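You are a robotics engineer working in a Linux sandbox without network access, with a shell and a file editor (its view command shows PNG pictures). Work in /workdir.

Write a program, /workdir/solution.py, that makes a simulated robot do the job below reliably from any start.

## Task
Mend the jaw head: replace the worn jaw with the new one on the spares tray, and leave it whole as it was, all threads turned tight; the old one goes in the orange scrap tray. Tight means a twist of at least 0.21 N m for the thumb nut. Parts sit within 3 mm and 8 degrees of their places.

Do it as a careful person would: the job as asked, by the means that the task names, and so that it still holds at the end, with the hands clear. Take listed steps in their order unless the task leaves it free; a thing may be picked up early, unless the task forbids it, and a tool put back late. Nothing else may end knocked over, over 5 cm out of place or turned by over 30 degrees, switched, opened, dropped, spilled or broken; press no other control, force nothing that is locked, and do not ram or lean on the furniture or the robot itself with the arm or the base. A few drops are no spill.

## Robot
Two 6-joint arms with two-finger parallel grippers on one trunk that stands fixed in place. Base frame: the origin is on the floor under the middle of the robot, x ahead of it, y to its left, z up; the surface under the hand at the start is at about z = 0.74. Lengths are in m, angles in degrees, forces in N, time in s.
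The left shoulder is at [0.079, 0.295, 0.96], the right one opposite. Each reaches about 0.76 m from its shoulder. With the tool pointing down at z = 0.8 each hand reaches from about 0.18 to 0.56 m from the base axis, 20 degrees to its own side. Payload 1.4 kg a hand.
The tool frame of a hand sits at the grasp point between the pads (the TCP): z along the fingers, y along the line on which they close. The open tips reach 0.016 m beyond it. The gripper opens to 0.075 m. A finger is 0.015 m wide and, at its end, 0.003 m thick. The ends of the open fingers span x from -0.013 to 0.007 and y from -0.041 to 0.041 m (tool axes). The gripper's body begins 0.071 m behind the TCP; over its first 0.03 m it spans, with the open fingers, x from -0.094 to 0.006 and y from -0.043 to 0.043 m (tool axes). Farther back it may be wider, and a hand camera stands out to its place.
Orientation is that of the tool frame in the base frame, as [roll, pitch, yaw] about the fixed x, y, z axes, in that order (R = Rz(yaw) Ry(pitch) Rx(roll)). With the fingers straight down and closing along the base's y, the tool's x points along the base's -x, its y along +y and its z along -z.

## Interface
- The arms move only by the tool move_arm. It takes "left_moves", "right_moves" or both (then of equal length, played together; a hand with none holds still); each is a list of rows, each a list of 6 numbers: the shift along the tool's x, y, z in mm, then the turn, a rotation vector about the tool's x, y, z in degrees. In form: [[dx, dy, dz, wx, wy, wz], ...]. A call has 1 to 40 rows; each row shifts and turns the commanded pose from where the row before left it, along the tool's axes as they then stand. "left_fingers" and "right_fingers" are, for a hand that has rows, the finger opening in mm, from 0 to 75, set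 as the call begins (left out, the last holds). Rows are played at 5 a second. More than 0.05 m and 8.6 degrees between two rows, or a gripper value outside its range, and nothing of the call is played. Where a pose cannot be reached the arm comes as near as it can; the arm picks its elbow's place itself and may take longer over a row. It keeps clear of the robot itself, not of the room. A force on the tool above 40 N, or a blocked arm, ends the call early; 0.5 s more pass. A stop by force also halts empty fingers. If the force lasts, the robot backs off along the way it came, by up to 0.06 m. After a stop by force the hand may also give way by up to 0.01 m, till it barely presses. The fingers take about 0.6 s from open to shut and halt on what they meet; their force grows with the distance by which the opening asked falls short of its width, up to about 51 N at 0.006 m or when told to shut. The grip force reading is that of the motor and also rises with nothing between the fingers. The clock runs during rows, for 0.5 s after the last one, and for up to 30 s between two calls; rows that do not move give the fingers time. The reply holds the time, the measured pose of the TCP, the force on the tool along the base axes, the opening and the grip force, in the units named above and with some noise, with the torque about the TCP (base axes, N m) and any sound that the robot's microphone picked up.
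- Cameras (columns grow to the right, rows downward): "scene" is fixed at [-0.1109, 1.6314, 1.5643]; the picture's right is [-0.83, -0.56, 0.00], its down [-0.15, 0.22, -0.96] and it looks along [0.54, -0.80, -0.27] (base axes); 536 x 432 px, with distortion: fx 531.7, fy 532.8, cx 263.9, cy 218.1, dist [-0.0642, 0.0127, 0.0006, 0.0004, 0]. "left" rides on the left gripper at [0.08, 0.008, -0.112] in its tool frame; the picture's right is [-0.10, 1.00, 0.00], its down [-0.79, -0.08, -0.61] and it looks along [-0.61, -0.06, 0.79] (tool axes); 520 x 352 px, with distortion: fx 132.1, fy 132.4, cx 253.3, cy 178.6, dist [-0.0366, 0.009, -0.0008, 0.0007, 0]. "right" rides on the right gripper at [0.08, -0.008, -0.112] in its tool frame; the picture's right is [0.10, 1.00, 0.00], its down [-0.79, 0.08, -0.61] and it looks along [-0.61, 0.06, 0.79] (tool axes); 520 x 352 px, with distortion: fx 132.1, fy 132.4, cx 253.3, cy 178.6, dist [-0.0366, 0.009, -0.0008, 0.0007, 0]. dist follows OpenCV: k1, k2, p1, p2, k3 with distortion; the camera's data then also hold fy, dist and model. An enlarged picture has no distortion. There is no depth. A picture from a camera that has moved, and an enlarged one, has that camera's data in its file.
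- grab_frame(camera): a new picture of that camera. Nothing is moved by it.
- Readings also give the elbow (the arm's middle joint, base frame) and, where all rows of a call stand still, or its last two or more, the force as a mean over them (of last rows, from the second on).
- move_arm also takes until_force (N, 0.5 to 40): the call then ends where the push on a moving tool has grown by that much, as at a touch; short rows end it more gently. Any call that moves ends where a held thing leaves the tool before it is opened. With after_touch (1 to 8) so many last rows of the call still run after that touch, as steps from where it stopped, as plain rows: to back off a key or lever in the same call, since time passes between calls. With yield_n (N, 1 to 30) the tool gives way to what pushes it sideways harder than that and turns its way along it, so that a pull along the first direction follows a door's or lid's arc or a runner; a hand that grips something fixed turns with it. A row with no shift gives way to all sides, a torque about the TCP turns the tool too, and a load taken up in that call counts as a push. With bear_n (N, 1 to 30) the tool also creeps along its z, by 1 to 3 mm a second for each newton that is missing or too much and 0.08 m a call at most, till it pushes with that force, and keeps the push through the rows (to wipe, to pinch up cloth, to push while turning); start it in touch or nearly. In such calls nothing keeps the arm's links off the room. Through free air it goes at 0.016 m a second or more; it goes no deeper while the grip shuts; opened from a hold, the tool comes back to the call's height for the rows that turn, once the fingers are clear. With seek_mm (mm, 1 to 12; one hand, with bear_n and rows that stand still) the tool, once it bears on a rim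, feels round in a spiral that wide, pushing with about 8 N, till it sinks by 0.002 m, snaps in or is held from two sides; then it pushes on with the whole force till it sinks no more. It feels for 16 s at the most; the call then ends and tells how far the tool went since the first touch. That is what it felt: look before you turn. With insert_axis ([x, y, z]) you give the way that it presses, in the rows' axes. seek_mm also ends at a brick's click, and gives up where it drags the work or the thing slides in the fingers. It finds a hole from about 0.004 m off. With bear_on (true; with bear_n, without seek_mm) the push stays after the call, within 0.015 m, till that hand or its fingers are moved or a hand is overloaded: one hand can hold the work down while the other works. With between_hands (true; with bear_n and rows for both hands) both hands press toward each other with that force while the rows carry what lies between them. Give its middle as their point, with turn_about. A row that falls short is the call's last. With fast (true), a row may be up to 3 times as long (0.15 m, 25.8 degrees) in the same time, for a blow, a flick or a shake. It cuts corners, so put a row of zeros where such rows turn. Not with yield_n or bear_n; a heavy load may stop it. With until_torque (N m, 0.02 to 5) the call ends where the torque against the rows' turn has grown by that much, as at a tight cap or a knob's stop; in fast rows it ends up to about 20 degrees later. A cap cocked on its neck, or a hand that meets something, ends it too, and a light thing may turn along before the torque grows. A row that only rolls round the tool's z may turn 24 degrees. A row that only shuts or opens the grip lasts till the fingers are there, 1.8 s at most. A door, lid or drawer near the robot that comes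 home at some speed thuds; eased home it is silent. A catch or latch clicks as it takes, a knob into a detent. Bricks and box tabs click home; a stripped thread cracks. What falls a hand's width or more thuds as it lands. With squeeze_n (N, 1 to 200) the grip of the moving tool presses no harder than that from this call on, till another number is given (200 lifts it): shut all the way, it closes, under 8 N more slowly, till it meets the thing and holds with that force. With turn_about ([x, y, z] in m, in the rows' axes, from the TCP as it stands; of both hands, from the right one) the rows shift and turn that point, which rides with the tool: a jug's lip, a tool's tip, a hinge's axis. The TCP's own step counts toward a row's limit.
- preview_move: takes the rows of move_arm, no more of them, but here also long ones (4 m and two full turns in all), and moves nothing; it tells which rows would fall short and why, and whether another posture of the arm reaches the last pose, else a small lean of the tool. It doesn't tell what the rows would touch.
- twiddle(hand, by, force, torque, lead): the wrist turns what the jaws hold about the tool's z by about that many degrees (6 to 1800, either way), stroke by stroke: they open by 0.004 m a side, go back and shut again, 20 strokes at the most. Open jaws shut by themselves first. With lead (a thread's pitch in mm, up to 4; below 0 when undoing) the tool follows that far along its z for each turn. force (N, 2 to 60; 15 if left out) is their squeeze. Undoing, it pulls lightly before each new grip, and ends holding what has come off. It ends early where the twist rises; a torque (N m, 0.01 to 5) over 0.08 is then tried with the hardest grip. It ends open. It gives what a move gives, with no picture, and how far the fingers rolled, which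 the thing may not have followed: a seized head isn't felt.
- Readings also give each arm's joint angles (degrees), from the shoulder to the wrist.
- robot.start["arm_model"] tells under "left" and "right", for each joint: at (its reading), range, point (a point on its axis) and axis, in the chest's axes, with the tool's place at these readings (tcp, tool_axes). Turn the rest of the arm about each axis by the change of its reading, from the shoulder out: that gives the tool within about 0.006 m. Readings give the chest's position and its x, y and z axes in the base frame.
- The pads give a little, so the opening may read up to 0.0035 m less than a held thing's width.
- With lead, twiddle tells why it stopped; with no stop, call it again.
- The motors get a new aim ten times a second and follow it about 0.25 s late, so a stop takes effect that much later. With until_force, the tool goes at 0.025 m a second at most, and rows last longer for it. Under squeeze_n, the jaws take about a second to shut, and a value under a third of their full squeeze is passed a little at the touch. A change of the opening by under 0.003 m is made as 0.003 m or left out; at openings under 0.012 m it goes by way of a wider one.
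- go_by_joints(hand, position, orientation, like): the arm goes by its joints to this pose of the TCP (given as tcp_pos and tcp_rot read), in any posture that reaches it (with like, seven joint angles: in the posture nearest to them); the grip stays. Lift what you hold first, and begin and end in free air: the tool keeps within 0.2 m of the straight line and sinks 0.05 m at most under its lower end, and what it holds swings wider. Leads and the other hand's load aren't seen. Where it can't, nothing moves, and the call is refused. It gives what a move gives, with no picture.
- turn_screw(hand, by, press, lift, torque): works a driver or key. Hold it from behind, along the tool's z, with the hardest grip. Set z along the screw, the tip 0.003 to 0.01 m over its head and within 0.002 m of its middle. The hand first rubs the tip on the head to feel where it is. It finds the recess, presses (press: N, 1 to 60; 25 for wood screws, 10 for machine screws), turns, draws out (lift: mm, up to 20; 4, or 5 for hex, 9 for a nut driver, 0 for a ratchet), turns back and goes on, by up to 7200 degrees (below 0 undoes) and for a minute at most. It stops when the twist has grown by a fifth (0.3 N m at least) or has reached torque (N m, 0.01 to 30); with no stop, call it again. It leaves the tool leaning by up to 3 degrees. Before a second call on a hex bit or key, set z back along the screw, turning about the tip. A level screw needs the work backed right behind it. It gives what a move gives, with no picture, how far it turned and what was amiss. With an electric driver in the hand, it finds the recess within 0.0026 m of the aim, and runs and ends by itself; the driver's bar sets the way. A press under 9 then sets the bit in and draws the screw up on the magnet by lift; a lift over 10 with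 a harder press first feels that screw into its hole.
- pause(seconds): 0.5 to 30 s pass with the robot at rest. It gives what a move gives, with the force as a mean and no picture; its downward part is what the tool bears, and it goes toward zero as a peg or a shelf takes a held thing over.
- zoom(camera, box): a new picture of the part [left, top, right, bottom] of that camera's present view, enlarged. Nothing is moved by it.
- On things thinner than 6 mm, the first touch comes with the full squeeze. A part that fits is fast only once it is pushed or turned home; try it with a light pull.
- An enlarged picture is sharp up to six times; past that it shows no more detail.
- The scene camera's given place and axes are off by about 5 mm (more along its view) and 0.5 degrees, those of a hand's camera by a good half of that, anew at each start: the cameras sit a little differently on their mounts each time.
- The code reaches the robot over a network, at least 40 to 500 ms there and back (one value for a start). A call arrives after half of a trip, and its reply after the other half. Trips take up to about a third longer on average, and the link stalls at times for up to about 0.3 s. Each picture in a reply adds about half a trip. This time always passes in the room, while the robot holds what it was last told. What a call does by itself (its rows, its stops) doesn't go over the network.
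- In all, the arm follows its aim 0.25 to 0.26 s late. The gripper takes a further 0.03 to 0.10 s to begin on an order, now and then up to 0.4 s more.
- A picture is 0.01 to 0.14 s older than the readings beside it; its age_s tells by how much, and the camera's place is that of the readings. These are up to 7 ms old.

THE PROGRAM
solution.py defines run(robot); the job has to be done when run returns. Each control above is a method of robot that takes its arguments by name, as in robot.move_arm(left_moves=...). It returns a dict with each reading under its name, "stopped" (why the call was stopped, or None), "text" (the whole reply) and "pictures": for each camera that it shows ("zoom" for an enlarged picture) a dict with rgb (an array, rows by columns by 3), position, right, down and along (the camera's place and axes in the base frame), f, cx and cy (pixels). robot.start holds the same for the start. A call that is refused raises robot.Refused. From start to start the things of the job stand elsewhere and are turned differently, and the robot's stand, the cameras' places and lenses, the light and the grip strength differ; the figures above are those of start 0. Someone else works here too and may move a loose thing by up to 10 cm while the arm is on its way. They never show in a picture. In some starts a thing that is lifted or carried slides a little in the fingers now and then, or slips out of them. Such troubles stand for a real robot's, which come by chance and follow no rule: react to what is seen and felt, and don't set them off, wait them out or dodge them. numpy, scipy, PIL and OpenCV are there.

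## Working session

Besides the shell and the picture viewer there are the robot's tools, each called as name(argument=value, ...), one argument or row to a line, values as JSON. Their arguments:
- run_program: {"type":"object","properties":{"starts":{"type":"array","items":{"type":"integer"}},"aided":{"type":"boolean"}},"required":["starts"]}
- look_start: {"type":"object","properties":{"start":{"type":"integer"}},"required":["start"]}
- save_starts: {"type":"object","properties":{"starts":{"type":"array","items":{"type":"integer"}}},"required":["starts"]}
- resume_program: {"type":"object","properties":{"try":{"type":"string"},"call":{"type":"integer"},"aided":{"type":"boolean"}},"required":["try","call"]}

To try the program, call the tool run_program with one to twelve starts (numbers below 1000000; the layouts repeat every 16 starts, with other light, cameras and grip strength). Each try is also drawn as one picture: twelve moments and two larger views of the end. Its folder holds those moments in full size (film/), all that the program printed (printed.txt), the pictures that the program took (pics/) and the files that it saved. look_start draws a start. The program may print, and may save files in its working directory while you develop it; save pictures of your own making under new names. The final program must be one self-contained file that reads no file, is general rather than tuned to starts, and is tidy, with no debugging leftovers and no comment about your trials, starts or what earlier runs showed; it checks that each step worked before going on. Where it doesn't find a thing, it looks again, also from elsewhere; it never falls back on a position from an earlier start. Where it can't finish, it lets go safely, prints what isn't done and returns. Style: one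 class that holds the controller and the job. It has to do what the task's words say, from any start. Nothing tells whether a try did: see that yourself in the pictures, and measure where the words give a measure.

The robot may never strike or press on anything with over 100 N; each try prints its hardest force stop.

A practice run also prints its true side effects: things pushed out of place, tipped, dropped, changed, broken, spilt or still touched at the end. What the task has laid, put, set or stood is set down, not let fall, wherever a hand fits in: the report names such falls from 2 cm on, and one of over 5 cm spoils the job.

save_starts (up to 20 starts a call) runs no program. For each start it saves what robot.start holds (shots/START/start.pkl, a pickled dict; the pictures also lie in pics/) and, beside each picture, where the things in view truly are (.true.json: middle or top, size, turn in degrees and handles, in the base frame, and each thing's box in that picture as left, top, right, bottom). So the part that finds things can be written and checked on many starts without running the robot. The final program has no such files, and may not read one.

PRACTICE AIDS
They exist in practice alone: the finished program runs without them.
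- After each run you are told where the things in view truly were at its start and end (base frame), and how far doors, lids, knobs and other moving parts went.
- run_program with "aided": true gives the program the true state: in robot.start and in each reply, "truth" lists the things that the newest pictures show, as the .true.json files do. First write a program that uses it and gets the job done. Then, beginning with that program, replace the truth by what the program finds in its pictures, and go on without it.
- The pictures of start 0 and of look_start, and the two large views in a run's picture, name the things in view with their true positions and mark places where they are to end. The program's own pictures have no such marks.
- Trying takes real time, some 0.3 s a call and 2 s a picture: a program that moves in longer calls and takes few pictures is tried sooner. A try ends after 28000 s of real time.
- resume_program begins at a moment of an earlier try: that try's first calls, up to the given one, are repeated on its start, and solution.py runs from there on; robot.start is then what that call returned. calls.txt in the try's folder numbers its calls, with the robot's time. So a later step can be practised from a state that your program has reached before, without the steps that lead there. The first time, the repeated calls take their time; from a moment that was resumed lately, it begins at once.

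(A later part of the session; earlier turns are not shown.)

```bash
cd /workdir && sed -n 1,470p dev/job.py
```

```text
from parts import *

# ---------------------------------------------------------------- the robot and the job

SIDES = ('left', 'right')
JOINTS = [0, 1, 3, 4, 5, 6]                             # of the seven readings, those that belong to a real joint
ELBOW_RANGE = (22, 140)                                 # short of both the stretched and the folded arm
STIFFNESS = np.array([80.0, 80, 80, 10, 10, 10])        # of the joints, N m per radian
WIGGLE = np.array([0.8, 0.7, -0.9, 1.5, 1.5, 1.5])      # degrees that shake each joint out of its friction
BODY_FRONT, BODY_TOP = 188, 867                         # the robot's own body, in the base frame
HAND_BALLS = (((-44, 0, -87), 47), ((-15, 0, -35), 36), ((80, 0, -112), 10), ((0, 0, 0), 25))
CAMERA_HOUSING = prism(rect(9, 108, -35, 35), -150, -92)

TILTS = (20, 12, 28, 4, 36, 43)                         # of the fingers in a grasp, the handiest first
ODD_TILTS = (-10, -25, -45, 51, -135, 141, -70, 110, -60, 120, -85, 95, -100, 80, -115, 65, 47, -42, 137, -132)
AIM_SHIFTS = ((0, 0), (-1.8, 0), (0, 0), (1.8, 0), (-1, 1.5), (-1, -1.5), (-3.5, 0))
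STROKES = ((10, 85), (15, 72), (20, 60), (25, 55), (28, 48), (32, 40))      # tilt and half swing round a nut
MAP_HALF, MAP_CELL = 450, 5                             # the map of the bare table
MOST_SAG = np.array([8, 8, 8, 2.5, 2.5, 2.5])           # more than this is an obstacle, not the joints' friction
TRAVEL_HEIGHT = 135
FINGERTIP, SHUT_GAPS = (2, 0, 16), (10, 6, 3)            # the shut fingers' end, and openings that stand for margins
NUT_OPENING = 42
HARD_GRIP, LIGHT_GRIP = 100, 30                         # N
TIGHT, TWIST_AIMED = 0.21, 0.34                         # N m


class JawHeadJob:
    """Mends the jaw head. Poses are 4 x 4 matrices in mm, in the head's own frame unless they say otherwise."""

    def __init__(self, robot):
        self.robot = robot
        self.reading = robot.start
        self.head = frame([0, 0, 740])
        self.arms = [self.make_arm(side) for side in SIDES]
        self.worker = self.active = self.worn = None
        self.sightings = []
        self.bare = np.zeros((2 * MAP_HALF // MAP_CELL + 1,) * 2, bool)
        self.parts = []
        self.jaws = [self.add_part(f'jaw {k + 1}', 'jaw', jaw_seat(angle)) for k, angle in enumerate(POCKETS)]
        self.ring = self.add_part('cam ring', 'ring', frame([0, 0, 56]))
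        self.bridge = self.add_part('funnel bridge', 'bridge', frame([0, 0, 65]))
        self.nuts = [self.add_part(f'{side} thumb nut', 'nut', frame([0, y, 73]))
                     for side, y in zip(('right', 'left'), STUDS)]
        self.new = self.add_part('new jaw', 'jaw')
        self.spares = self.make_tray('spares tray', 'green', 135, 117, 16)
        self.scrap = self.make_tray('scrap tray', 'orange', 146, 116, 30)

    def add_part(self, name, kind, seat=None):
        part = SimpleNamespace(name=name, kind=kind, seat=seat, pose=seat, seated=seat is not None, lost=seat is None,
                               dropped=False, barred=[], box=box_of(KINDS[kind]['shape']), **KINDS[kind])
        self.parts.append(part)
        return part

    def make_tray(self, name, colour, length, width, height):
        box = np.array([[-length / 2, -width / 2, 0], [length / 2, width / 2, height]])
        rim = shape([loop(rect(*box[:, 0] + [d, -d], *box[:, 1] + [d, -d]), height) for d in (1, 6)])
        return SimpleNamespace(name=name, colour=colour, box=box, shape=rim, pose=None, whole=False, area=2500.0)

    def make_arm(self, side):
        """An arm's model and state. offsets: the errors of its joint readings; fix: the tool's remaining error at the
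        last look; sag: how far it rests off its command; mount, grip: the tool in the camera, the part in the tool."""
        model = self.robot.start['arm_model'][side]
        chest = frame(np.array(self.reading['chest position']) * 1000, R=np.array(self.reading['chest axes']).T)
        axes = np.array(model['axis'])[JOINTS] @ chest[:3, :3].T
        tcp = chest @ frame(np.array(model['tcp']) * 1000, R=np.array(model['tool_axes']).T)
        arm = SimpleNamespace(side=side, rest=np.array(model['at'])[JOINTS],
                              limits=np.array(model['range'], float)[JOINTS] + [1, -1],
                              points=apply(chest, np.array(model['point'])[JOINTS] * 1000),
                              axes=axes / np.linalg.norm(axes, axis=1)[:, None],
                              tcp=frame(tcp[:3, 3], R=Rotation.from_matrix(tcp[:3, :3]).as_matrix()),
                              offsets=np.zeros(6), fix=np.zeros(6), sag=np.zeros(6),
                              shut=False, held=None, grip=None, load=0.0, finger_shots=[], measured=False)
        arm.limits[2] = ELBOW_RANGE
        arm.command = self.read_pose(arm)
        arm.q = self.read_joints(arm)
        arm.lens = dict(self.robot.start['pictures'][side])
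        arm.mount = arm.given_mount = inv(camera_pose(arm.lens)) @ arm.command
        return arm

    # ------------------------------------------------------------ readings

    def read_pose(self, arm):
        R = Rotation.from_euler('xyz', self.reading[arm.side + '_tcp_rot'], degrees=True).as_matrix()
        return frame(np.array(self.reading[arm.side + '_tcp_pos']) * 1000, R=R)

    def read_joints(self, arm):
        return inverse(arm, self.read_pose(arm), np.array(self.reading[arm.side + '_joint angles'])[JOINTS])[0]

    def gap(self, arm):
        return self.reading[arm.side + '_finger_gap'] * 1000

    def torque(self, arm):
        """The torque on the tool about the vertical (N m); a nut that resists tightening makes it positive."""
        return self.reading[arm.side + '_ft_torque'][2]

    def modelled(self, arm, q):
        """Where the arm's model puts the tool at these readings."""
        return inv(self.head) @ forward(arm, q + arm.offsets)[0]

    def tool(self, arm):
        """Where the tool truly is, as far as the readings and the last look tell."""
        return nudged(self.modelled(arm, self.read_joints(arm)), arm.fix)

    def droop(self, arm, q):
        """How far the soft joints give under the weight in the hand (degrees)."""
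        if not arm.load:
            return np.zeros(6)
        T, J = forward(arm, q)
        force = np.array([0, 0, -arm.load])
        moment = np.cross(T[:3, :3] @ apply(arm.grip, arm.held.middle), force)
        return np.degrees((np.degrees(J[:3].T @ force) + J[3:].T @ moment) / 1000 / STIFFNESS)

    def aim(self, arm):
        """Where the tool should come to rest with its present command."""
        return nudged(self.modelled(arm, arm.q + self.droop(arm, arm.q)), arm.fix + arm.sag)

    def lag(self, arm):
        """How far the tool is off its aim; it grows when the hand presses or pulls on something."""
        return difference(self.tool(arm), self.aim(arm))

    def camera(self, arm):
        return self.tool(arm) @ inv(arm.mount)

    def azimuth(self, arm, point):
        """The direction of a point as seen from the arm's shoulder."""
        d = np.asarray(point)[:3] - apply(inv(self.head), arm.points[0])
        return np.degrees(np.arctan2(d[1], d[0]))

    def span(self, arm, point):
        """The level distance of a point from the arm's shoulder."""
        return np.linalg.norm((np.asarray(point)[:3] - apply(inv(self.head), arm.points[0]))[:2])

    def place_of(self, part):
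        return next((self.tool(arm) @ arm.grip for arm in self.arms if arm.held is part), part.pose)

    # ------------------------------------------------------------ moving

    def solve(self, arm, T, near=None):
        """Motor angles that bring the tool to T, and the room left to the joints' limits."""
        if near is None:
            swing = wrap(self.azimuth(arm, T[:3, 3]) + heading(self.head))
            roll = wrap(bearing(T) + heading(self.head) - swing)
            near = np.array([swing * arm.axes[0, 2], 25, 70, 60, 90, roll * np.sign(arm.axes[5, 2])])
        give = arm.offsets + self.droop(arm, near)
        q, miss = inverse(arm, self.head @ nudged(T, -arm.fix - arm.sag), near + give, *(arm.limits.T + give))
        q = q - arm.offsets - self.droop(arm, q)
        return q, -miss if miss else min((q - arm.limits[:, 0]).min(), (arm.limits[:, 1] - q).min())

    def play(self, arm, path, fingers=None, **options):
        """Sends the arm through a list of motor angles; tells whether it got to their end.

        The rows are rounded as the robot rounds them, or its command would drift away from the one kept here."""
        if fingers is not None:
            options[arm.side + '_fingers'], arm.shut = float(fingers), fingers == 0
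        path = np.clip(path, *(arm.limits.T + [[-0.5], [0.5]]))
        path = [q for step in zip([arm.q, *path], path) for q in halved(arm, *step)]
        for start in range(0, len(path), 40):
            rows, pose = [], arm.command
            for q in path[start:start + 40]:
                step = twist(inv(pose) @ forward(arm, q)[0])
                rows.append([*step[:3].round(1).tolist(), *step[3:].round(2).tolist()])
                pose = pose @ untwist(rows[-1])
            self.reading = self.robot.move_arm(**{arm.side + '_moves': rows}, **options)
            stopped = self.reading['stopped'] or 'out of reach' in self.reading['text']
            arm.command, arm.q = (self.read_pose(arm), self.read_joints(arm)) if stopped else (pose, q)
            self.noted(arm)
            if arm.held is not None and self.gap(arm) < width_in(arm.held, inv(arm.grip)) - 5:
                part = self.let_go(arm)
                part.dropped = True
                raise self.lose(part, 'slipped out of the fingers')
            if stopped and ('until_torque' in options or 'until_force' in options):
                return False
            if stopped:
                raise RuntimeError(f'the {arm.side} arm was stopped on its way')
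        return True

    def lose(self, part, how):
        """Marks the part as one to search for, and gives the error that tells why."""
        part.lost, part.seated = True, False
        return RuntimeError(f'the {part.name} {how}')

    def line(self, arm, poses, speed=30.0, spin=7.5, slack=30.0):
        """Motor angles along straight lines through the poses; the wrist turns the way that stays within its range."""
        path, q, A = [], arm.q, self.aim(arm)
        for B in poses:
            out = [self.azimuth(arm, T[:3, 3]) for T in (A, B)]
            swing = wrap(bearing(B) - out[1]) - wrap(bearing(A) - out[0]) + wrap(out[1] - out[0])
            rest = difference(frame(yaw=-swing) @ B, A)[3:]
            shift = B[:3, 3] - A[:3, 3]
            n = int(np.ceil(max(np.linalg.norm(shift) / speed, np.hypot(swing, np.linalg.norm(rest)) / spin, 1e-3)))
            for s in np.arange(1, n + 1) / n:
                R = frame(yaw=s * swing) @ turn(s * rest) @ A
                q, room = self.solve(arm, frame(A[:3, 3] + s * shift, R=R[:3, :3]), q)
                if room < -slack:
                    raise RuntimeError(f'the {arm.side} arm does not reach far enough')
                path.append(q)
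            A = B
        return path

    def move(self, arm, *poses, settle=False, speed=30.0, fingers=None, **options):
        """A settled move ends with a dying wiggle, which leaves every joint in the middle of its friction and play."""
        path = self.line(arm, poses, speed)
        path.append(path[-1])
        if settle:
            wiggle = [WIGGLE * size * (-1) ** k for k, size in enumerate(np.linspace(1.5, 0.2, 16))]
            path += [path[-1] + swing for swing in wiggle] + [path[-1]] * 2
        arrived = self.play(arm, path, fingers, **options)
        if settle:
            lag = self.lag(arm)
            arm.sag = np.clip(arm.sag + lag * (0.8 if np.linalg.norm(lag[:3]) > 4.5 else 0.4), -MOST_SAG, MOST_SAG)
        return arrived

    def set_fingers(self, arm, opening, rows=4, **options):
        self.play(arm, [arm.q] * rows, opening, **options)

    def in_base(self, arm, x, y, z, yaw, tilt):
        """A pose given in the base frame, with y and yaw counted toward the arm's own side."""
        out = 1 if arm.side == 'left' else -1
        return inv(self.head) @ pointing([x, out * y, z], out * yaw, tilt)

    def call_up(self, arm):
        """Makes this arm the one at work: the other makes way, and an arm that has not worked yet is measured."""
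        if self.active is not arm:
            if self.active is not None:
                self.park(self.active)
            self.active = arm
        if not arm.measured:
            self.study_head(arm)

    def aloft(self, T):
        """The pose lifted until the fingers clear the head and the hand clears the robot's body."""
        return raised(T, max(0, TRAVEL_HEIGHT - T[2, 3], TRAVEL_HEIGHT + 60 - apply(T, HAND_BALLS[0][0])[2]))

    def crossing(self, arm, goal):
        """The way to above the goal at a safe height: straight, or else as evenly turning joints would go."""
        ends = [self.aloft(T) for T in (self.aim(arm), goal)]
        try:
            self.line(arm, ends, slack=8.0)
            return ends
        except RuntimeError:
            between = np.linspace(self.solve(arm, ends[0], arm.q)[0], self.solve(arm, ends[1])[0], 7)[1:-1]
            return [ends[0], *[self.aloft(self.modelled(arm, q)) for q in between], ends[1]]

    def travel(self, arm, goal, **options):
        """Up to a safe height, across and down."""
        start = self.aim(arm)
        near = np.linalg.norm((goal - start)[:2, 3]) < 15 and abs(wrap(bearing(goal) - bearing(start))) < 10
        way = [] if near else self.crossing(arm, goal)
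        self.move(arm, *way, goal, speed=30.0 if arm.held is None else 15.0, **options)

    def park(self, arm):
        self.travel(arm, self.in_base(arm, 290, 400, 960, 10, 20))

    # ------------------------------------------------------------ looking

    def snap(self, arm, points, least=44.0):
        """An enlarged picture that takes in the points."""
        P = apply(inv(self.camera(arm)), points)
        uv = pixels(arm.lens, P[P[:, 2] > 15] if (P[:, 2] > 15).any() else np.array([[0, 0, 1.0]]))
        size = np.array(arm.lens['rgb'].shape[1::-1], float)
        low, high = np.clip(uv.min(0), 0, size), np.clip(uv.max(0), 0, size)
        half = size / size[0] * np.clip(((high - low + 6) / 2 * size[0] / size).max(), least, size[0] / 2)
        middle = np.clip((low + high) / 2, half, size - half)
        box = [int(round(v)) for v in (*(middle - half), *(middle + half))]
        return self.robot.zoom(camera=arm.side, box=box)['pictures']['zoom']

    def wide(self, arm):
        return self.robot.grab_frame(camera=arm.side)['pictures'][arm.side]

    def hand_in_view(self, arm):
        return moved_solids(gripper_solids(round(self.gap(arm), 1)), arm.mount)

    def blockers(self, arm, part=None):
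        """The solids, in the camera's frame, that may hide the part, or else the head."""
        view = inv(self.camera(arm))
        solids = self.hand_in_view(arm)
        if part is not None:
            solids += moved_solids(BASE['solids'], view)
        for other in self.parts:
            if other is not part and not other.lost and (part is not None or not other.seated):
                solids += moved_solids(other.shape['solids'], view @ self.place_of(other))
        return solids

    def head_shape(self):
        return merge((BASE, np.eye(4)), *[(p.shape, p.pose) for p in self.parts if p.seated and not p.lost])

    def fits(self, pic, view, s, guesses, blockers, radius, step, keep=4, colour=None, **options):
        """The fits that start from the search's likeliest poses, the best first: pose (world), share, count."""
        reach = float(np.clip(1.2 * step * pic['f'] / max(40, (view @ guesses[0])[2, 3]), 3, 12))
        likeliest = search(pic, view, s, guesses, lattice(radius, step), step, blockers, keep, colour)
        found = [refine([(pic, s)], view @ T, blockers, reach, **options) for T in likeliest]
        found.sort(key=quality, reverse=True)
        return [(inv(view) @ T, share, count) for T, share, count in found] or [(guesses[0], 0.0, 0)]

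    def look_at_head(self, arm, doubt=0.0, note=False):
        """Measures where the tool truly is from a picture of the head, and gives that picture."""
        s = self.head_shape()
        pic = self.snap(arm, prism_corners(rect(-62, 78, -100, 100), 0, 90))
        view, blockers = inv(self.camera(arm)), self.blockers(arm)
        T, share, count = refine([(pic, s)], view, blockers, 7)
        if share < 0.75 or doubt:
            guesses = [frame([0, 0, z], yaw) for z in (-9, 0, 9) for yaw in (-4, 0, 4)]
            found = self.fits(pic, view, s, guesses, blockers, max(doubt, 16), 4)[0]
            if found[1] > share:
                T, share, count = view @ found[0], *found[1:]
        self.log('head', arm.side, round(share, 2), count, twist(inv(view) @ T))
        self.show('head', pic, T, s, blockers)
        if share < 0.66 or count < 100:
            return None
        q = self.read_joints(arm)
        if note:
            self.sightings.append((arm, q, inv(T)))
            self.calibrate()
        arm.fix = difference(inv(T) @ arm.mount, self.modelled(arm, q))
        return pic

    def look_at_fingers(self, arm):
        """Measures how the camera sits on the hand."""
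        gap = self.gap(arm)
        pic = self.snap(arm, apply(self.tool(arm), [[6, y * (gap / 2 + 14), z] for y in (-1, 1) for z in (26, -42)]))
        arm.finger_shots.append((pic, finger_shape(gap)))
        shifts = ([3, 0, -4], [-3, 0, 4], [3, 0, 2], [-3, 0, -2], [0, 3, 0], [0, -3, 0])
        fits = [refine(arm.finger_shots, T, reach=12, give=(3, 3, 4, .3, .3, .3), anchor=arm.given_mount)
                for T in [arm.mount] + [arm.given_mount @ frame(d) for d in shifts]]
        arm.mount, share, _ = max(fits, key=lambda f: f[1])
        self.log('fingers', arm.side, round(share, 2), twist(inv(arm.given_mount) @ arm.mount))
        return share

    def close_up(self, arm, part, pose, margin):
        """An enlarged picture of the part at this pose."""
        margins = margin * np.vstack([np.eye(3), -np.eye(3)])
        return self.snap(arm, np.vstack([points_of(part, pose) + d for d in margins]))

    def leeway(self, pose, give=(8, 8, 5, 1, 1, 8)):
        """How far a part that lies level may be off (mm, degrees), in its own axes."""
        return np.sqrt(np.square(np.reshape(give, (2, 3))) @ np.square(pose[:3, :3])).ravel()

    def measure(self, arm, part, give=None):
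        """Fits the part's pose in a close picture; tells whether it was found about where it was expected."""
        held = arm.held is part
        view, blockers, guess = inv(self.camera(arm)), self.blockers(arm, part), self.place_of(part)
        give = np.array(give, float) if give else np.full(6, 5.0) if held else self.leeway(guess)
        pic = self.close_up(arm, part, guess, 8)
        T, share, count = refine([(pic, part.shape)], view @ guess, blockers, 10, give)
        if share < 0.8:
            swings = [self.tool(arm)[:3, 1] * a for a in (-24, -16, -8, 8, 16, 24)] if held else []
            swings += [(0, 0, a) for a in (-8, 0, 8)]
            guesses = [raised(tipped(guess, apply(guess, part.pad), s), z) for s in swings for z in (-8, -4, 0, 4, 8)]
            found = self.fits(pic, view, part.shape, guesses, blockers, min(14, 2 * give[0]), 2, give=give)[0]
            if found[1] > share + 0.03:
                T, share, count = view @ found[0], *found[1:]
        self.log('measure', part.name, round(share, 2), count, twist(inv(view @ guess) @ T), 'at', twist(inv(view) @ T))
        self.show(part.name, pic, T, part.shape, blockers)
        if share < 0.64 or count < 20:
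            return False
        if part.kind == 'nut' and not (held or part.seated):
            flipped = refine([(pic, part.shape)], spun(part, T, [0, 180, 0]), blockers, 6, give)
            self.log('flipped', flipped[1:])
            if merit(flipped) > merit((T, share, count)) + 6:
                return False
        part.pose = inv(view) @ T
        if held:
            arm.grip = inv(arm.mount) @ T
        return True

    def calibrate(self):
        """Fits the head's place and the joints' offsets to all sightings of the head."""
        def misfit(x):
            head = frame(x[:3], x[3])
            rows = [x[4:] / 2.0, [(x[2] - 740) / 5.0]]
            for arm, q, camera in self.sightings:
                offsets = x[4 + 6 * SIDES.index(arm.side):][:6]
                rows.append(difference(head @ camera @ arm.mount, forward(arm, q + offsets)[0]) / [1, 1, 1, .2, .2, .2])
            return np.concatenate(rows)

        guess = np.r_[self.head[:3, 3], heading(self.head), self.arms[0].offsets, self.arms[1].offsets]
        x = least_squares(misfit, guess, method='lm').x
        self.head = frame(x[:3], x[3])
        for k, arm in enumerate(self.arms):
            arm.offsets, arm.fix = x[4 + 6 * k:10 + 6 * k], np.zeros(6)
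        self.log('calib', x, np.abs(misfit(x)[13:]).max())

    # ------------------------------------------------------------ getting to know the bench

    def find_head(self):
        """Looks over the table for the red base plate and checks each red patch against the head's shape."""
        s = self.head_shape()
        for y, yaw in ((230, -10), (330, 15), (160, -35)):
            for arm in self.arms:
                self.move(arm, self.in_base(arm, 330, y, 990, yaw, 22))
            patches_seen = []
            for arm in self.arms:
                for pose, _, area in patches(self.wide(arm), self.camera(arm), 'red', [450, 0], 520, [20], 5, 45):
                    if 3000 < area < 40000 and self.span(arm, pose[:3, 3]) < 620:
                        patches_seen.append((self.span(arm, pose[:3, 3]), arm, pose[:3, 3]))
            for _, arm, p in sorted(patches_seen, key=lambda f: f[0])[:3]:
                pic = self.snap(arm, prism_corners(rect(-135, 135, -135, 135), 0, 60) + [p[0], p[1], 0])
                view, blockers = inv(self.camera(arm)), self.blockers(arm)
                guesses = [frame([p[0], p[1], 0], a) for a in range(0, 360, 6)]
                rough = self.fits(pic, view, s, guesses, blockers, 54, 6)[0]
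                guesses = [frame([*rough[0][:2, 3], z], heading(rough[0]) + a)
                           for z in (-20, -10, 0, 10, 20) for a in (-3, 0, 3)]
                fine = self.fits(pic, view, s, guesses, blockers, 28, 4)[0]
                found, share, count = max(rough, fine, key=lambda f: f[1])
                self.log('find', arm.side, p, share, count, twist(found))
                self.show('find', pic, view @ found, s, blockers)
                if share > 0.66 and count > 150:
                    self.sightings.append((arm, self.read_joints(arm), inv(view @ found)))
                    self.head = self.head @ frame([*found[:2, 3], 0], heading(found))
                    self.calibrate()
                    return
        raise RuntimeError('the jaw head was not found')

    def study_head(self, arm):
        """Looks at the head from several sides, which gives the errors of this arm and of its camera."""
        reach, out = self.span(arm, np.zeros(3)), self.azimuth(arm, np.zeros(3))
        if reach < 530:
            stands = [(-40, 0, 190, 0, 20), (0, 10, 160, 50, 20), (0, -10, 160, -50, 20), (-90, 0, 150, 0, 15)]
        else:
            stands = [(430 - reach, 0, 220, 0, 20), (470 - reach, -50, 170, 20, 28), (440 - reach, 60, 170, -25, 22)]
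        seen, share, arm.finger_shots = 0, 0.0, []
        for k, (x, y, z, yaw, tilt) in enumerate(stands):
            self.travel(arm, frame(yaw=out) @ pointing([x, y, z], yaw, tilt), settle=True, fingers=(60, 30, 45, 75)[k])
            share = self.look_at_fingers(arm)
            if self.look_at_head(arm, doubt=0 if seen else 40, note=True) is not None:
                seen += 1
                self.scan(arm)
        if seen < 2 or share < 0.5:
            raise RuntimeError(f'the {arm.side} hand could not be measured against the head')
        own = [s for s in self.sightings if s[0] is arm]
        self.sightings = [s for s in self.sightings if s[0] is not arm] + own[-seen:]
        self.calibrate()
        arm.measured = True

    def scan(self, arm):
        """Notes where the table is bare, and where the trays stand, by their colours."""
        pic, camera = self.wide(arm), self.camera(arm)
        mask, seen, grid = plan_view(pic, camera, plain(pic), (0, 0), MAP_HALF, MAP_CELL, 0)
        mask = (mask > 0.9) & seen & (np.linalg.norm(grid - camera[:3, 3], axis=-1) < 2.2 * camera[2, 3])
        mask[mask] = ~hidden(apply(inv(camera), grid[mask]), np.zeros(3), self.hand_in_view(arm))
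        labels = cv2.connectedComponents(mask.astype(np.uint8), connectivity=4)[1]
        beside_head = labels[mask & (box_distance(grid, np.eye(4), HEAD_BOX) < 60)]
        if len(beside_head):
            self.bare |= labels == np.bincount(beside_head).argmax()
        for tray in (self.spares, self.scrap):
            heights = [1, tray.box[1, 2] - 1]
            for pose, sides, area in patches(pic, camera, tray.colour, (0, 0), MAP_HALF + 120, heights, 3, 24):
                whole = np.abs(sides - 2 * tray.box[1, :2]).max() < 9 and area > 6000
                better = whole or not tray.whole and tray.area < area < 20000
                if better and min(self.span(a, pose[:3, 3]) for a in self.arms) < 750:
                    tray.pose, tray.whole, tray.area = pose, whole, area
                    self.log('patch', tray.name, twist(pose), sides, whole)
        self.show('scan', pic, inv(camera), BASE, [])

    def survey(self):
        """Finds the head, gives the work on it to the nearer arm, and finds both trays."""
        if self.worker is None:
            self.find_head()
            self.worker, self.active = sorted(self.arms, key=lambda arm: self.span(arm, np.zeros(3)))
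        self.call_up(self.worker)
        for tray in (self.spares, self.scrap):
            if not tray.whole:
                self.find_tray(tray)

    def nearest_arm(self, point):
        arm = min(self.arms, key=lambda arm: self.span(arm, point) - 100 * (arm is self.active))
        self.call_up(arm)
        return arm

    def find_tray(self, tray):
```

```bash
cd /workdir && sed -n 470,930p dev/job.py
```

```text
    def find_tray(self, tray):
        """Looks for a tray where it was last seen, and else all over the table."""
        places = [] if tray.pose is None else [tray.pose[:3, 3]]
        tray.whole, tray.area = False, 2500.0
        for place in places + [apply(inv(self.head), [480, y, 740]) for y in (-150, -400, 150, 400)] + places:
            arm = self.nearest_arm(place)
            for stand in self.stands_over(arm, place)[:3 if tray.pose is not None else 1]:
                self.travel(arm, stand, fingers=75)
                self.scan(arm)
                if tray.whole:
                    return
        raise RuntimeError(f'the {tray.name} was not found')

    def find_new_jaw(self):
        self.find_tray(self.spares)
        self.new.pose = raised(self.spares.pose, TRAY_FLOOR)
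        self.find(self.new)

    def stands_over(self, arm, middle):
        """Poses from which the camera has the table round this point in view; none is behind the head."""
        span, out = self.span(arm, middle), self.azimuth(arm, middle)
        level_with_head = span + (10 - middle[0]) / max(np.cos(np.radians(out)), 0.1)
        ahead, tilt = np.clip(min(span - 40, level_with_head), 260, 470) - span, np.interp(span, [220, 500], [0, 24])
        poses = [frame([*middle[:2], 0], out) @ pointing([ahead + x, y, z], yaw, tilt)
                 for x, y, z, yaw in ((0, 0, 165, 0), (0, -40, 165, 30), (0, 40, 165, -30), (-50, 0, 230, 0))]
        return [T for T in poses if self.solve(arm, T)[1] > 3 and self.clear_of_body(T)]

    def find(self, part):
        """Searches for a loose part from several sides of its last known place, then ever farther from it."""
        last = part.pose[:3, 3] * [1, 1, 0]
        places = [last + d for d in sorted(lattice(400, 170), key=np.linalg.norm)]
        places = [p for p in places[1:]
                  if apply(self.head, p)[0] > 160 and min(self.span(arm, p) for arm in self.arms) < 620]
        near = [p for p in places if np.linalg.norm(p - last) < 250]
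        tour = [(last, slice(0, 2)), *[(p, slice(0, 1)) for p in near],
                (last, slice(2, 4)), *[(p, slice(1, 2)) for p in places]]
        for place, views in tour:
            arm = self.nearest_arm(place)
            for stand in self.stands_over(arm, place)[views]:
                self.travel(arm, stand, settle=True, fingers=75)
                self.scan(arm)
                eye = self.camera(arm)[:3, 3]
                for fits in self.sightings_of(arm, part, place):
                    pose = self.confirm(arm, part, fits, eye)
                    if pose is not None:
                        return self.note_found(part, pose)
        raise RuntimeError(f'the {part.name} was not found')

    def sightings_of(self, arm, part, place):
        """The things near the place that may be the part, the likeliest first, each as a list of fits."""
        found = []
        for rough in self.spot(arm, part, place):
            found.append(self.make_out(arm, part, rough))
            if found[-1] and found[-1][0][1] > 0.9:
                break
        return sorted(filter(None, found), key=lambda fits: -merit(fits[0]))[:2]

    def spot(self, arm, part, place):
        """The likeliest poses of a part that lies in any way near the place, on the table or on the head."""
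        middles = place + lattice(125, 50)
        pic = self.snap(arm, np.vstack([p + prism_corners(ngon(0, 0, 36 + part.box[1, 1], 4), 0, 40) for p in middles]))
        on_head = middles[box_distance(middles, np.eye(4), HEAD_BOX) < 10]
        view, rough = inv(self.camera(arm)), []
        for points in [middles] + [on_head + [0, 0, z] for z in (20, 55, 75) if len(on_head)]:
            guesses = [frame(p) @ T for p in points for poses in lies(part) for T in poses]
            rough += self.fits(pic, view, part.shape, guesses, self.hand_in_view(arm), 36, 3, 8, part.colour,
                               give=(8, 8, 8, 3, 3, 3))
        eye = self.camera(arm)[:3, 3]

        def sight_line(thing, pose):
            return unit(apply(pose, thing.middle) - eye)

        taken = [sight_line(p, p.pose) for p in self.parts if p.kind == part.kind and p is not part and not p.lost]
        poses = []
        for pose, share, _ in sorted(rough, key=quality, reverse=True):
            if share > 0.55 and all(np.linalg.norm(sight_line(part, pose) - line) > 0.05 for line in taken):
                taken.append(sight_line(part, pose))
                poses.append(pose)
                self.log('rough', round(share, 2), twist(pose))
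        self.show('search ' + part.name, pic, view @ (poses or [part.pose])[0], part.shape, self.hand_in_view(arm))
        return poses[:4]

    def make_out(self, arm, part, rough):
        """The fits that a close picture allows for a part seen about at the rough pose, the best first."""
        pic = self.close_up(arm, part, rough, 10 + part.box[1, 1] / 3)
        view, blockers = inv(self.camera(arm)), self.blockers(arm, part)
        middle, level = apply(rough, part.middle), points_of(part, rough)[:, 2].min()
        line = self.camera(arm)[:3, 3] - middle
        found = []
        for poses in lies(part):
            height = apply(poses[0], part.middle)[2]
            feet = [middle + line * (level + z + height - middle[2]) / line[2] - [0, 0, height] for z in (-8, 0, 8)]
            guesses = [frame(p) @ T for p in feet for T in poses]
            tried = self.fits(pic, view, part.shape, guesses, blockers, 12, 2, give=self.leeway(poses[0]))
            found.append(max(tried, key=merit))

        def sound(candidates):
            kept = []
            for pose, share, count in sorted(candidates, key=merit, reverse=True):
                fresh = share > 0.7 and not any(alike(part, pose, f[0]) for f in kept)
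                if fresh and self.is_plausible(part, pose, pic, view, blockers, share):
                    kept.append((pose, share, count))
            return kept

        fits = sound(found)
        if not fits or fits[0][1] < 0.9:
            leaning = self.leaning_fits(arm, pic, part, middle)
            fits = sound(fits + [(T, share - 0.04, count) for T, share, count in leaning])
        twins = [refine([(pic, part.shape)], view @ T, blockers, 7, (8, 8, 8, 2, 2, 2))
                 for f in fits[:1] for T in lookalikes(part, f[0])[1:]]
        fits = sound(fits + [(inv(view) @ T, share - 0.02, count) for T, share, count in twins])
        self.log('found', part.name, [(round(f[1], 2), f[2], apply(f[0], part.middle).round(), round(lean(f[0]))) for f in fits[:4]], 'level', [(round(f[1], 2), f[2]) for f in found[:len(part.falls) + 1]])
        self.show('found ' + part.name, pic, view @ max(fits or found, key=merit)[0], part.shape, blockers)
        return fits[:4]

    def leaning_fits(self, arm, pic, part, middle):
        """Fits of a part that may lean in any way and lie at any height on the line of sight through middle."""
        view, blockers, line = inv(self.camera(arm)), self.blockers(arm, part), self.camera(arm)[:3, 3] - middle
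        size = np.linalg.norm(part.shape['edges'][:, :3] - part.middle, axis=1).max()
        slides = [line * (z - middle[2]) / line[2] for z in range(8, 120, 17)]
        slides = np.array(slides[:3] + [d for d in slides[3:] if box_distance(middle + d, np.eye(4), HEAD_BOX) < size])
        small = shrunk(pic, min(1.0, 45 * np.linalg.norm(line) / size / pic['f']))
        shifts = (lattice(size / 2, size / 10)[:, None] + slides).reshape(-1, 3)
        guesses = [frame(middle) @ T for T in attitudes(part)]
        likely = search(small, view, part.shape, guesses, shifts, size / 10, self.hand_in_view(arm), 100, part.colour)
        poses = [view @ T for T in likely]

        def refined(picture, starts, reach):
            found = [refine([(picture, part.shape)], T, blockers, reach, np.full(6, 10)) for T in starts]
            return sorted(found, key=merit, reverse=True)

        fits = refined(pic, [f[0] for f in refined(small, poses, 5)[:10]], 7)
        fits += refined(pic, [T for f in fits[:1] for T in lookalikes(part, f[0])], 7)
        return [(inv(view) @ T, share, count) for T, share, count in fits]

    def confirm(self, arm, part, fits, eye):
        """The pose, of those fitted from eye, that a picture from another side bears out best, if it bears out any."""
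        middle = apply(fits[0][0], part.middle)
        stands = sorted(self.stands_over(arm, middle),
                        key=lambda T: unit((T @ inv(arm.mount))[:3, 3] - middle) @ unit(eye - middle))
        for stand in stands[:2]:
            self.travel(arm, stand, settle=True, fingers=75)
            pic = self.close_up(arm, part, fits[0][0], 16)
            view, blockers = inv(self.camera(arm)), self.blockers(arm, part)
            guesses = [[frame(unit(eye - middle) * d) @ f[0] for d in (-8, -4, 0, 4, 8)] for f in fits]
            checks = [max(self.fits(pic, view, part.shape, g, blockers, 4, 2, give=(6, 6, 6, 2, 2, 2)), key=merit)
                      for g in guesses]
            first, (pose, share, _) = max(zip(fits, checks), key=lambda pair: merit(pair[0]) + merit(pair[1]))
            self.log('confirm', [(round(f[1], 2), f[2]) for f in checks], twist(pose))
            self.show('confirm ' + part.name, pic, view @ pose, part.shape, blockers)
            borne_out = share > 0.7 and share + first[1] > 1.55 and self.is_supported(part, pose)
            if borne_out and self.is_plausible(part, pose, pic, view, blockers, share):
                return pose
        return None

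    def is_supported(self, part, pose):
        """Whether the part, at this pose, would rest on the table, on the head or on another thing."""
        points = points_of(part, pose)
        return min(points[:, 2].min(), *[box_distance(points, *box).min() for box in self.boxes_but(part)]) < 12

    def is_plausible(self, part, pose, pic, view, blockers, share):
        """Whether a fitted pose is mostly in view, takes up nothing else's room and shows the part's colour."""
        seen = seen_edges(pic, view @ pose, part.shape, blockers)[:, :3]
        core = apply(view @ pose, 0.5 * seen + 0.5 * np.array(part.middle))
        others = [s for p in self.parts if p is not part and p.kind == part.kind and not p.lost
                  for s in moved_solids(p.shape['solids'], view @ self.place_of(p))]
        if len(seen) < max(40, 0.55 * len(seen_edges(pic, view @ pose, part.shape))) or any_within(core, others):
            return False
        if part.colour is None or share > 0.88:
            return True
        inner = pixels(pic, apply(view @ pose, 0.8 * seen + 0.2 * np.array(part.middle)))
        return sample(colours(pic)[part.colour].astype(np.float32), inner[None]).mean() > 0.2

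    def note_found(self, part, pose):
        """Takes the pose as the part's own; a nut that stands straight on its stud counts as seated."""
        swing = heading(pose) - heading(part.pose)
        part.pose, part.lost = pose @ frame(yaw=wrap(swing, part.period) - swing if lean(pose) < 45 else 0), False
        off = pose[:3, 3] - part.seat[:3, 3] if part.kind == 'nut' else np.inf * np.ones(3)
        part.seated = np.linalg.norm(off[:2]) < 7 and abs(off[2]) < 14 and lean(pose) < 12

    def stands_over_jaws(self):
        out = self.azimuth(self.worker, np.zeros(3))
        return [frame(yaw=out) @ pointing([20, 0, 135], yaw, 20) for yaw in (0, 40, -40)]

    def tell_worn_jaw(self):
        """The worn jaw is the one whose top is much darker and less yellow than those of the others."""
        arm, dullness = self.worker, []
        self.call_up(arm)
        top = np.array([[x, y, 36.2] for x in (-11, -8, -5, -2, 10, 13) for y in (-6, -3, 0, 3, 6)], float)
        for stand in self.stands_over_jaws():
            self.travel(arm, stand, settle=True, fingers=75)
            pic = self.look_at_head(arm)
            if pic is None:
                continue
            shine = []
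            for jaw in self.jaws:
                P = apply(inv(self.camera(arm)) @ jaw.seat, top)
                P = P[~hidden(P, np.zeros(3), self.blockers(arm, jaw))]
                enough = len(P) > 8
                shine.append(np.median(sample(tones(pic), pixels(pic, P)[None])[0] @ [1, 0, 1.5]) if enough else np.nan)
            dullness.append(np.nanmedian(shine) - np.array(shine))
            mean = np.nan_to_num(np.nanmean(dullness, axis=0))
            self.log('darkness', dullness[-1])
            if len(dullness) > 1 and np.diff(np.sort(mean))[-1] > 0.2:
                self.worn = self.jaws[int(mean.argmax())]
                vars(self.worn).update(WORN)
                self.new.seat = self.worn.seat
                return
        raise RuntimeError('the worn jaw could not be told from the others')

    # ------------------------------------------------------------ planning

    def things_but(self, part):
        return [t for t in (self.spares, self.scrap, *self.parts) if t is not part and t.pose is not None]

    def boxes_but(self, part):
        return [(np.eye(4), HEAD_BOX)] + [(t.pose, t.box) for t in self.things_but(part)]

    def clear_of_body(self, T):
        """Whether the hand keeps well off the robot's own body, which stands before the table up to chest height."""
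        for middle, radius in HAND_BALLS:
            x, _, z = apply(self.head @ T, middle)
            if np.hypot(max(0, x - BODY_FRONT), max(0, z - BODY_TOP)) < radius + 16:
                return False
        return True

    def edges_but(self, part):
        return np.vstack([BASE['edges'][:, :3]] + [points_of(t, t.pose) for t in self.things_but(part)])

    def fitting_gap(self, part, T, gaps):
        """The first of these openings with which the hand can come down to T and touch nothing but the part."""
        approach, edges = [raised(T, z) for z in (0, 15, 30, 50)], self.edges_but(part)
        solids = [s for t in self.things_but(part) for s in moved_solids(t.shape['solids'], raised(t.pose, -2))]
        points = np.vstack([apply(inv(A), edges) for A in approach])
        points = points[(np.abs(points[:, :2]).max(1) < 110) & (points[:, 2] < 18)]
        for gap in gaps:
            if not any_within(points, gripper_solids(gap) + [CAMERA_HOUSING]):
                fingers = np.vstack([apply(A, finger_shape(gap)['edges'][:, :3]) for A in approach])
                if not any_within(fingers, BASE['solids'] + solids):
                    return gap
        return None

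    def room(self, arm, part, pose, grasp, gaps=None):
        """Degrees left to the joints' limits at and above a grasp; below 0 where the grasp cannot be made.

        A tight place, or an approach that the arm can only nearly follow, counts as little room."""
        T, gaps = pose @ grasp, gaps or openings(part, grasp)
        roll = wrap(bearing(T) - self.azimuth(arm, T[:3, 3]))
        if T[2, 2] > -0.64 or abs(T[2, 1]) > 0.6 or abs(roll) > 125 or self.span(arm, T[:3, 3]) > 710:
            return -90.0
        if (T @ inv(arm.mount))[2, 3] < 28 or apply(T, [-94, 0, -71])[2] < 8 or not self.clear_of_body(T):
            return -90.0
        if any(np.linalg.norm(difference(T, blocked)) < 15 for blocked in part.barred):
            return -90.0
        room = dict(zip(gaps, (90, 10, 5))).get(self.fitting_gap(part, T, gaps), -90)
        if room > 0:
            room = min(room, self.solve(arm, raised(T, -5))[1])
        if room > 0:
            above = self.solve(arm, raised(T, max(40, TRAVEL_HEIGHT - 25 - T[2, 3])))[1]
            room = min(room, max(above, 5) if above > -10 else above)
        return room

    def ways(self, part, arms, odd=False):
        """The ways (arm, the tool's pose in the part's frame) of holding the part, the handiest first.

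        The odd ones serve for a part that has fallen over or lies in a tight place."""
        up = part.pose[2, :3] if odd else np.zeros(3)
        floor = (part.shape['edges'][:, :3] @ up).min()
        grips = [(frame(pad + up * max(0, 10 + floor - pad @ up)) @ turn([roll, 0, 0]), yaws)
                 for pad, roll, yaws in ((part.pad, 0, part.yaws), *part.holds * odd)]
        return [(arm, grip @ pointing([0, 0, 0], yaw, tilt))
                for grip, yaws in grips for tilt in TILTS + ODD_TILTS * odd for yaw in yaws for arm in arms]

    def taking(self, arm, part, grasp, least):
        """The grasp, if it has this much room where the part lies; a nut may be taken from any side."""
        def awkwardness(twin):
            T = part.pose @ twin
            return abs(wrap(bearing(T) - self.azimuth(arm, T[:3, 3]))) + 300 * abs(T[2, 1])

        twins = [frame(yaw=a) @ grasp for a in range(0, 360, 10 if part.kind == 'nut' else 360)]
        twins.sort(key=awkwardness)
        return next((twin for twin in twins if self.room(arm, part, part.pose, twin) > least), None)

    def free_spots(self, part, cost, turns):
        """Poses on the bare table that keep clear of everything else, place by place in the order of their cost."""
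        ticks = np.arange(-MAP_HALF, MAP_HALF + 1, MAP_CELL)
        grid = np.stack(np.broadcast_arrays(ticks[:, None], ticks[None, :], 0.0), -1)
        space = cv2.distanceTransform(np.pad(self.bare, 1).astype(np.uint8), cv2.DIST_L2, 5)[1:-1, 1:-1] * MAP_CELL + 12
        space = np.min([space, *[box_distance(grid, *box) for box in self.boxes_but(part)]], axis=0)
        usable = (space > 35) & (apply(self.head, grid)[..., 0] > 280)

        def cramped(p):
            return 1.5 * max(0, 350 - apply(self.head, p)[0])

        def clear(pose, margin):
            cells = np.rint((points_of(part, pose)[::3, :2] + MAP_HALF) / MAP_CELL).astype(int)
            return space[tuple(np.clip(cells, 0, len(ticks) - 1).T)].min() > margin

        places = grid[::3, ::3][usable[::3, ::3]]
        choices = [(cost(p) + cramped(p) + extra, margin, p) for p in places for margin, extra in ((42, 0), (28, 70))]
        for _, margin, p in sorted(choices, key=lambda c: c[0]):
            poses = [frame(p) @ T for T in turns if clear(frame(p) @ T, margin)]
            if poses:
                yield poses

    def plan(self, part, goals, ways):
        """The next carry toward one of the goals, if there is one: arm, grasp, pose, and whether that is a goal."""
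        for least in (12, 8, 4):
            ends = []
            for arm, grasp in ways:
                goal = next((g for g in goals if self.room(arm, part, g, grasp) > least), None)
                if goal is not None:
                    ends.append((arm, grasp))
                    taking = self.taking(arm, part, grasp, least) if lean(part.pose) < 45 else None
                    if taking is not None:
                        return arm, taking, goal, True
            for carry in self.relays(part, ends[0], least) if ends else ():
                return *carry, False
        return None

    def relays(self, part, end, least):
        """Carries (arm, grasp, pose) to the bare table after which the way end can take the part.

        A part that has fallen over is stood up by quarter turns about the line on which the fingers close."""
        def quarters(grasp):
            return round(lean(laid(part, grasp)) / 90)

        arms = sorted(self.arms, key=lambda arm: arm is not self.active)
        ways = sorted(self.ways(part, arms, odd=True), key=lambda way: quarters(way[1]))
        takings = ((arm, grasp, self.taking(arm, part, grasp, least)) for arm, grasp in ways)
        for arm, grasp, taking in islice((t for t in takings if t[2] is not None), 4):
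            nexts = [w for w in ways if w[0] is arm and quarters(w[1]) == quarters(grasp) - 1] or [end]
            down = laid(part, grasp)

            def cost(p):
                stretch = max(abs(self.span(a, p) - 340) for a in (arm, nexts[0][0]))
                return stretch + 0.1 * np.linalg.norm(p - part.pose[:3, 3])

            def room(T):
                now = self.room(arm, part, T, grasp)
                if now < least:
                    return now
                return min(now, max(self.room(a, part, levelled(T, part.middle), g) for a, g in nexts))

            for poses in islice(self.free_spots(part, cost, [frame(yaw=a) @ down for a in range(0, 360, 10)]), 40):
                rooms = [room(T) for T in poses]
                if max(rooms) > least:
                    yield arm, taking, poses[int(np.argmax(rooms))]

    def slides(self, part):
        """Ways (arm, the tool's pose in the part's frame, shift) to draw a low, hemmed-in part into the open."""
        middle, floor = apply(part.pose, part.middle), points_of(part, part.pose)[:, 2].min()
        if part.seated or floor > 25:
            return
        edges = self.edges_but(part)
        walls = edges[np.abs(edges[:, 2] - floor - 15) < 17.5, :2]
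        solids = moved_solids(part.shape['solids'], part.pose)
        top = next(p for p in middle + np.outer(range(90, -1, -1), [0, 0, 1]) if any_within(p[None], solids))
        now = np.linalg.norm(walls - middle[:2], axis=1).min()

        def gain(shift):
            space = [np.linalg.norm(walls - (middle + s * shift)[:2], axis=1).min() for s in (0.2, 0.4, 0.7, 1)]
            return min(space[-1], 60) - now - 0.15 * self.head[0, :3] @ shift if min(space) > now - 1.5 else 0

        pokes = [(arm, inv(part.pose) @ pointing(top, self.azimuth(arm, top) + yaw, tilt, FINGERTIP))
                 for tilt in (*TILTS, -10, -25, 49) for yaw in sorted(range(-120, 121, 15), key=abs)
                 for arm in self.arms]
        for least in (12, 4):
            roomy = [(arm, poke) for arm, poke in pokes if self.room(arm, part, part.pose, poke, SHUT_GAPS) > least]
            for shift in takewhile(lambda d: gain(d) > 12, sorted(lattice(66, 11), key=gain, reverse=True)):
                way = [frame(s * shift) @ part.pose for s in (1, 0.75, 0.5, 0.25)]
                for arm, poke in roomy:
                    if all(self.room(arm, part, pose, poke, SHUT_GAPS) > least for pose in way):
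                        yield arm, poke, shift

    def spot_aside(self, arm, part):
        """A free place for the held part, nearby and out of the other arm's way."""
        other = next(a for a in self.arms if a is not arm)
        here, grasp = self.place_of(part)[:3, 3] * [1, 1, 0], inv(arm.grip)
        down = laid(part, grasp)
        unturned = bearing(self.tool(arm)) - bearing(down @ grasp)
        turns = [frame(yaw=unturned + a) @ down for a in sorted(range(-150, 181, 30), key=abs)]

        def cost(p):
            in_the_way = part.box[1, 1] / 60 * max(0, 600 - self.span(other, p))
            return np.linalg.norm(p - here) + max(0, self.span(arm, p) - 470) + in_the_way

        for poses in self.free_spots(part, cost, turns):
            for pose in poses:
                if self.room(arm, part, pose, grasp) > 16:
                    return pose
        raise RuntimeError(f'there is no room to lay the {part.name} down')

    # ------------------------------------------------------------ handling parts

    def close_on(self, arm, part, squeeze=HARD_GRIP):
        """Shuts the fingers; tells whether they hold the part as they should."""
        grasp = inv(part.pose) @ self.tool(arm)
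        self.set_fingers(arm, 0, 6, squeeze_n=squeeze)
        if abs(self.gap(arm) - width_in(part, grasp) + 0.4) > 2.0:
            self.state(arm, 'BAD GRIP')
            self.set_fingers(arm, width_in(part, grasp) + 14)
            return False
        if part.kind == 'nut':
            part.pose = part.pose @ frame(yaw=bearing(grasp))
        arm.held, arm.grip = part, inv(self.tool(arm)) @ part.pose
        return True

    def let_go(self, arm):
        """Notes that the hand no longer holds its part, and gives that part."""
        part, part.pose = arm.held, self.place_of(arm.held)
        arm.held, arm.load = None, 0.0
        return part

    def sight(self, arm, part):
        """Looks again where the hand is in relation to the part; tells whether the part was seen."""
        return self.look_at_head(arm) is not None if part.seated else self.measure(arm, part)

    def approach(self, arm, part, grasp, opening):
        """Brings the hand down to a pose that is given in the part's frame, by looking and correcting in turn."""
        self.call_up(arm)
        goal = part.pose @ grasp
        self.travel(arm, raised(goal, max(30, 72 - goal[2, 3])), settle=True, fingers=opening)
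        for attempt in range(5):
            if not self.sight(arm, part):
                raise self.lose(part, 'is not where it was')
            goal, sag = part.pose @ grasp, arm.sag
            off = difference(self.tool(arm), goal)
            if np.linalg.norm(off[:3]) < 1.0 + 0.5 * attempt and np.linalg.norm(off[3:]) < 2.0:
                break
            self.move(arm, goal, settle=True, speed=12)
            self.log('descent', difference(self.tool(arm), goal))
            if self.tool(arm)[2, 3] > goal[2, 3] + 7:
                arm.sag, part.barred = sag, part.barred + [goal]
                raise RuntimeError(f'the hand does not get down to the {part.name} that way')
        self.state(arm, 'round')

    def slide_out(self, part):
        """Draws a part that no grasp reaches into the open, with the shut fingertips on its top."""
        for arm, poke, shift in islice(self.slides(part), 1):
            self.log('slide', arm.side, bearing(part.pose @ poke), tilt_of(part.pose @ poke), shift)
            self.approach(arm, part, inv(part.pose) @ raised(part.pose @ poke, 5), 0)
            pressed = raised(part.pose @ poke, -10)
            self.move(arm, pressed, frame(shift) @ pressed, speed=3)
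            self.state(arm, 'slid')
            self.move(arm, raised(self.tool(arm), 35), speed=8)
            part.pose, part.lost = frame(shift) @ part.pose, True
            return
        raise self.lose(part, 'cannot be carried from where it lies')

    def take(self, arm, part, grasp):
        """Picks the part up; grasp is the tool's pose in the part's frame."""
        gaps = openings(part, grasp)
        self.approach(arm, part, grasp, self.fitting_gap(part, part.pose @ grasp, gaps) or gaps[-1])
        if not self.close_on(arm, part):
            raise RuntimeError(f'the fingers did not get hold of the {part.name}')
        start = self.tool(arm)
        arm.load, part.seated, part.barred = part.weight, False, []
        self.move(arm, start, raised(start, part.entry + 10), speed=3)
        self.state(arm, 'lifted')
```

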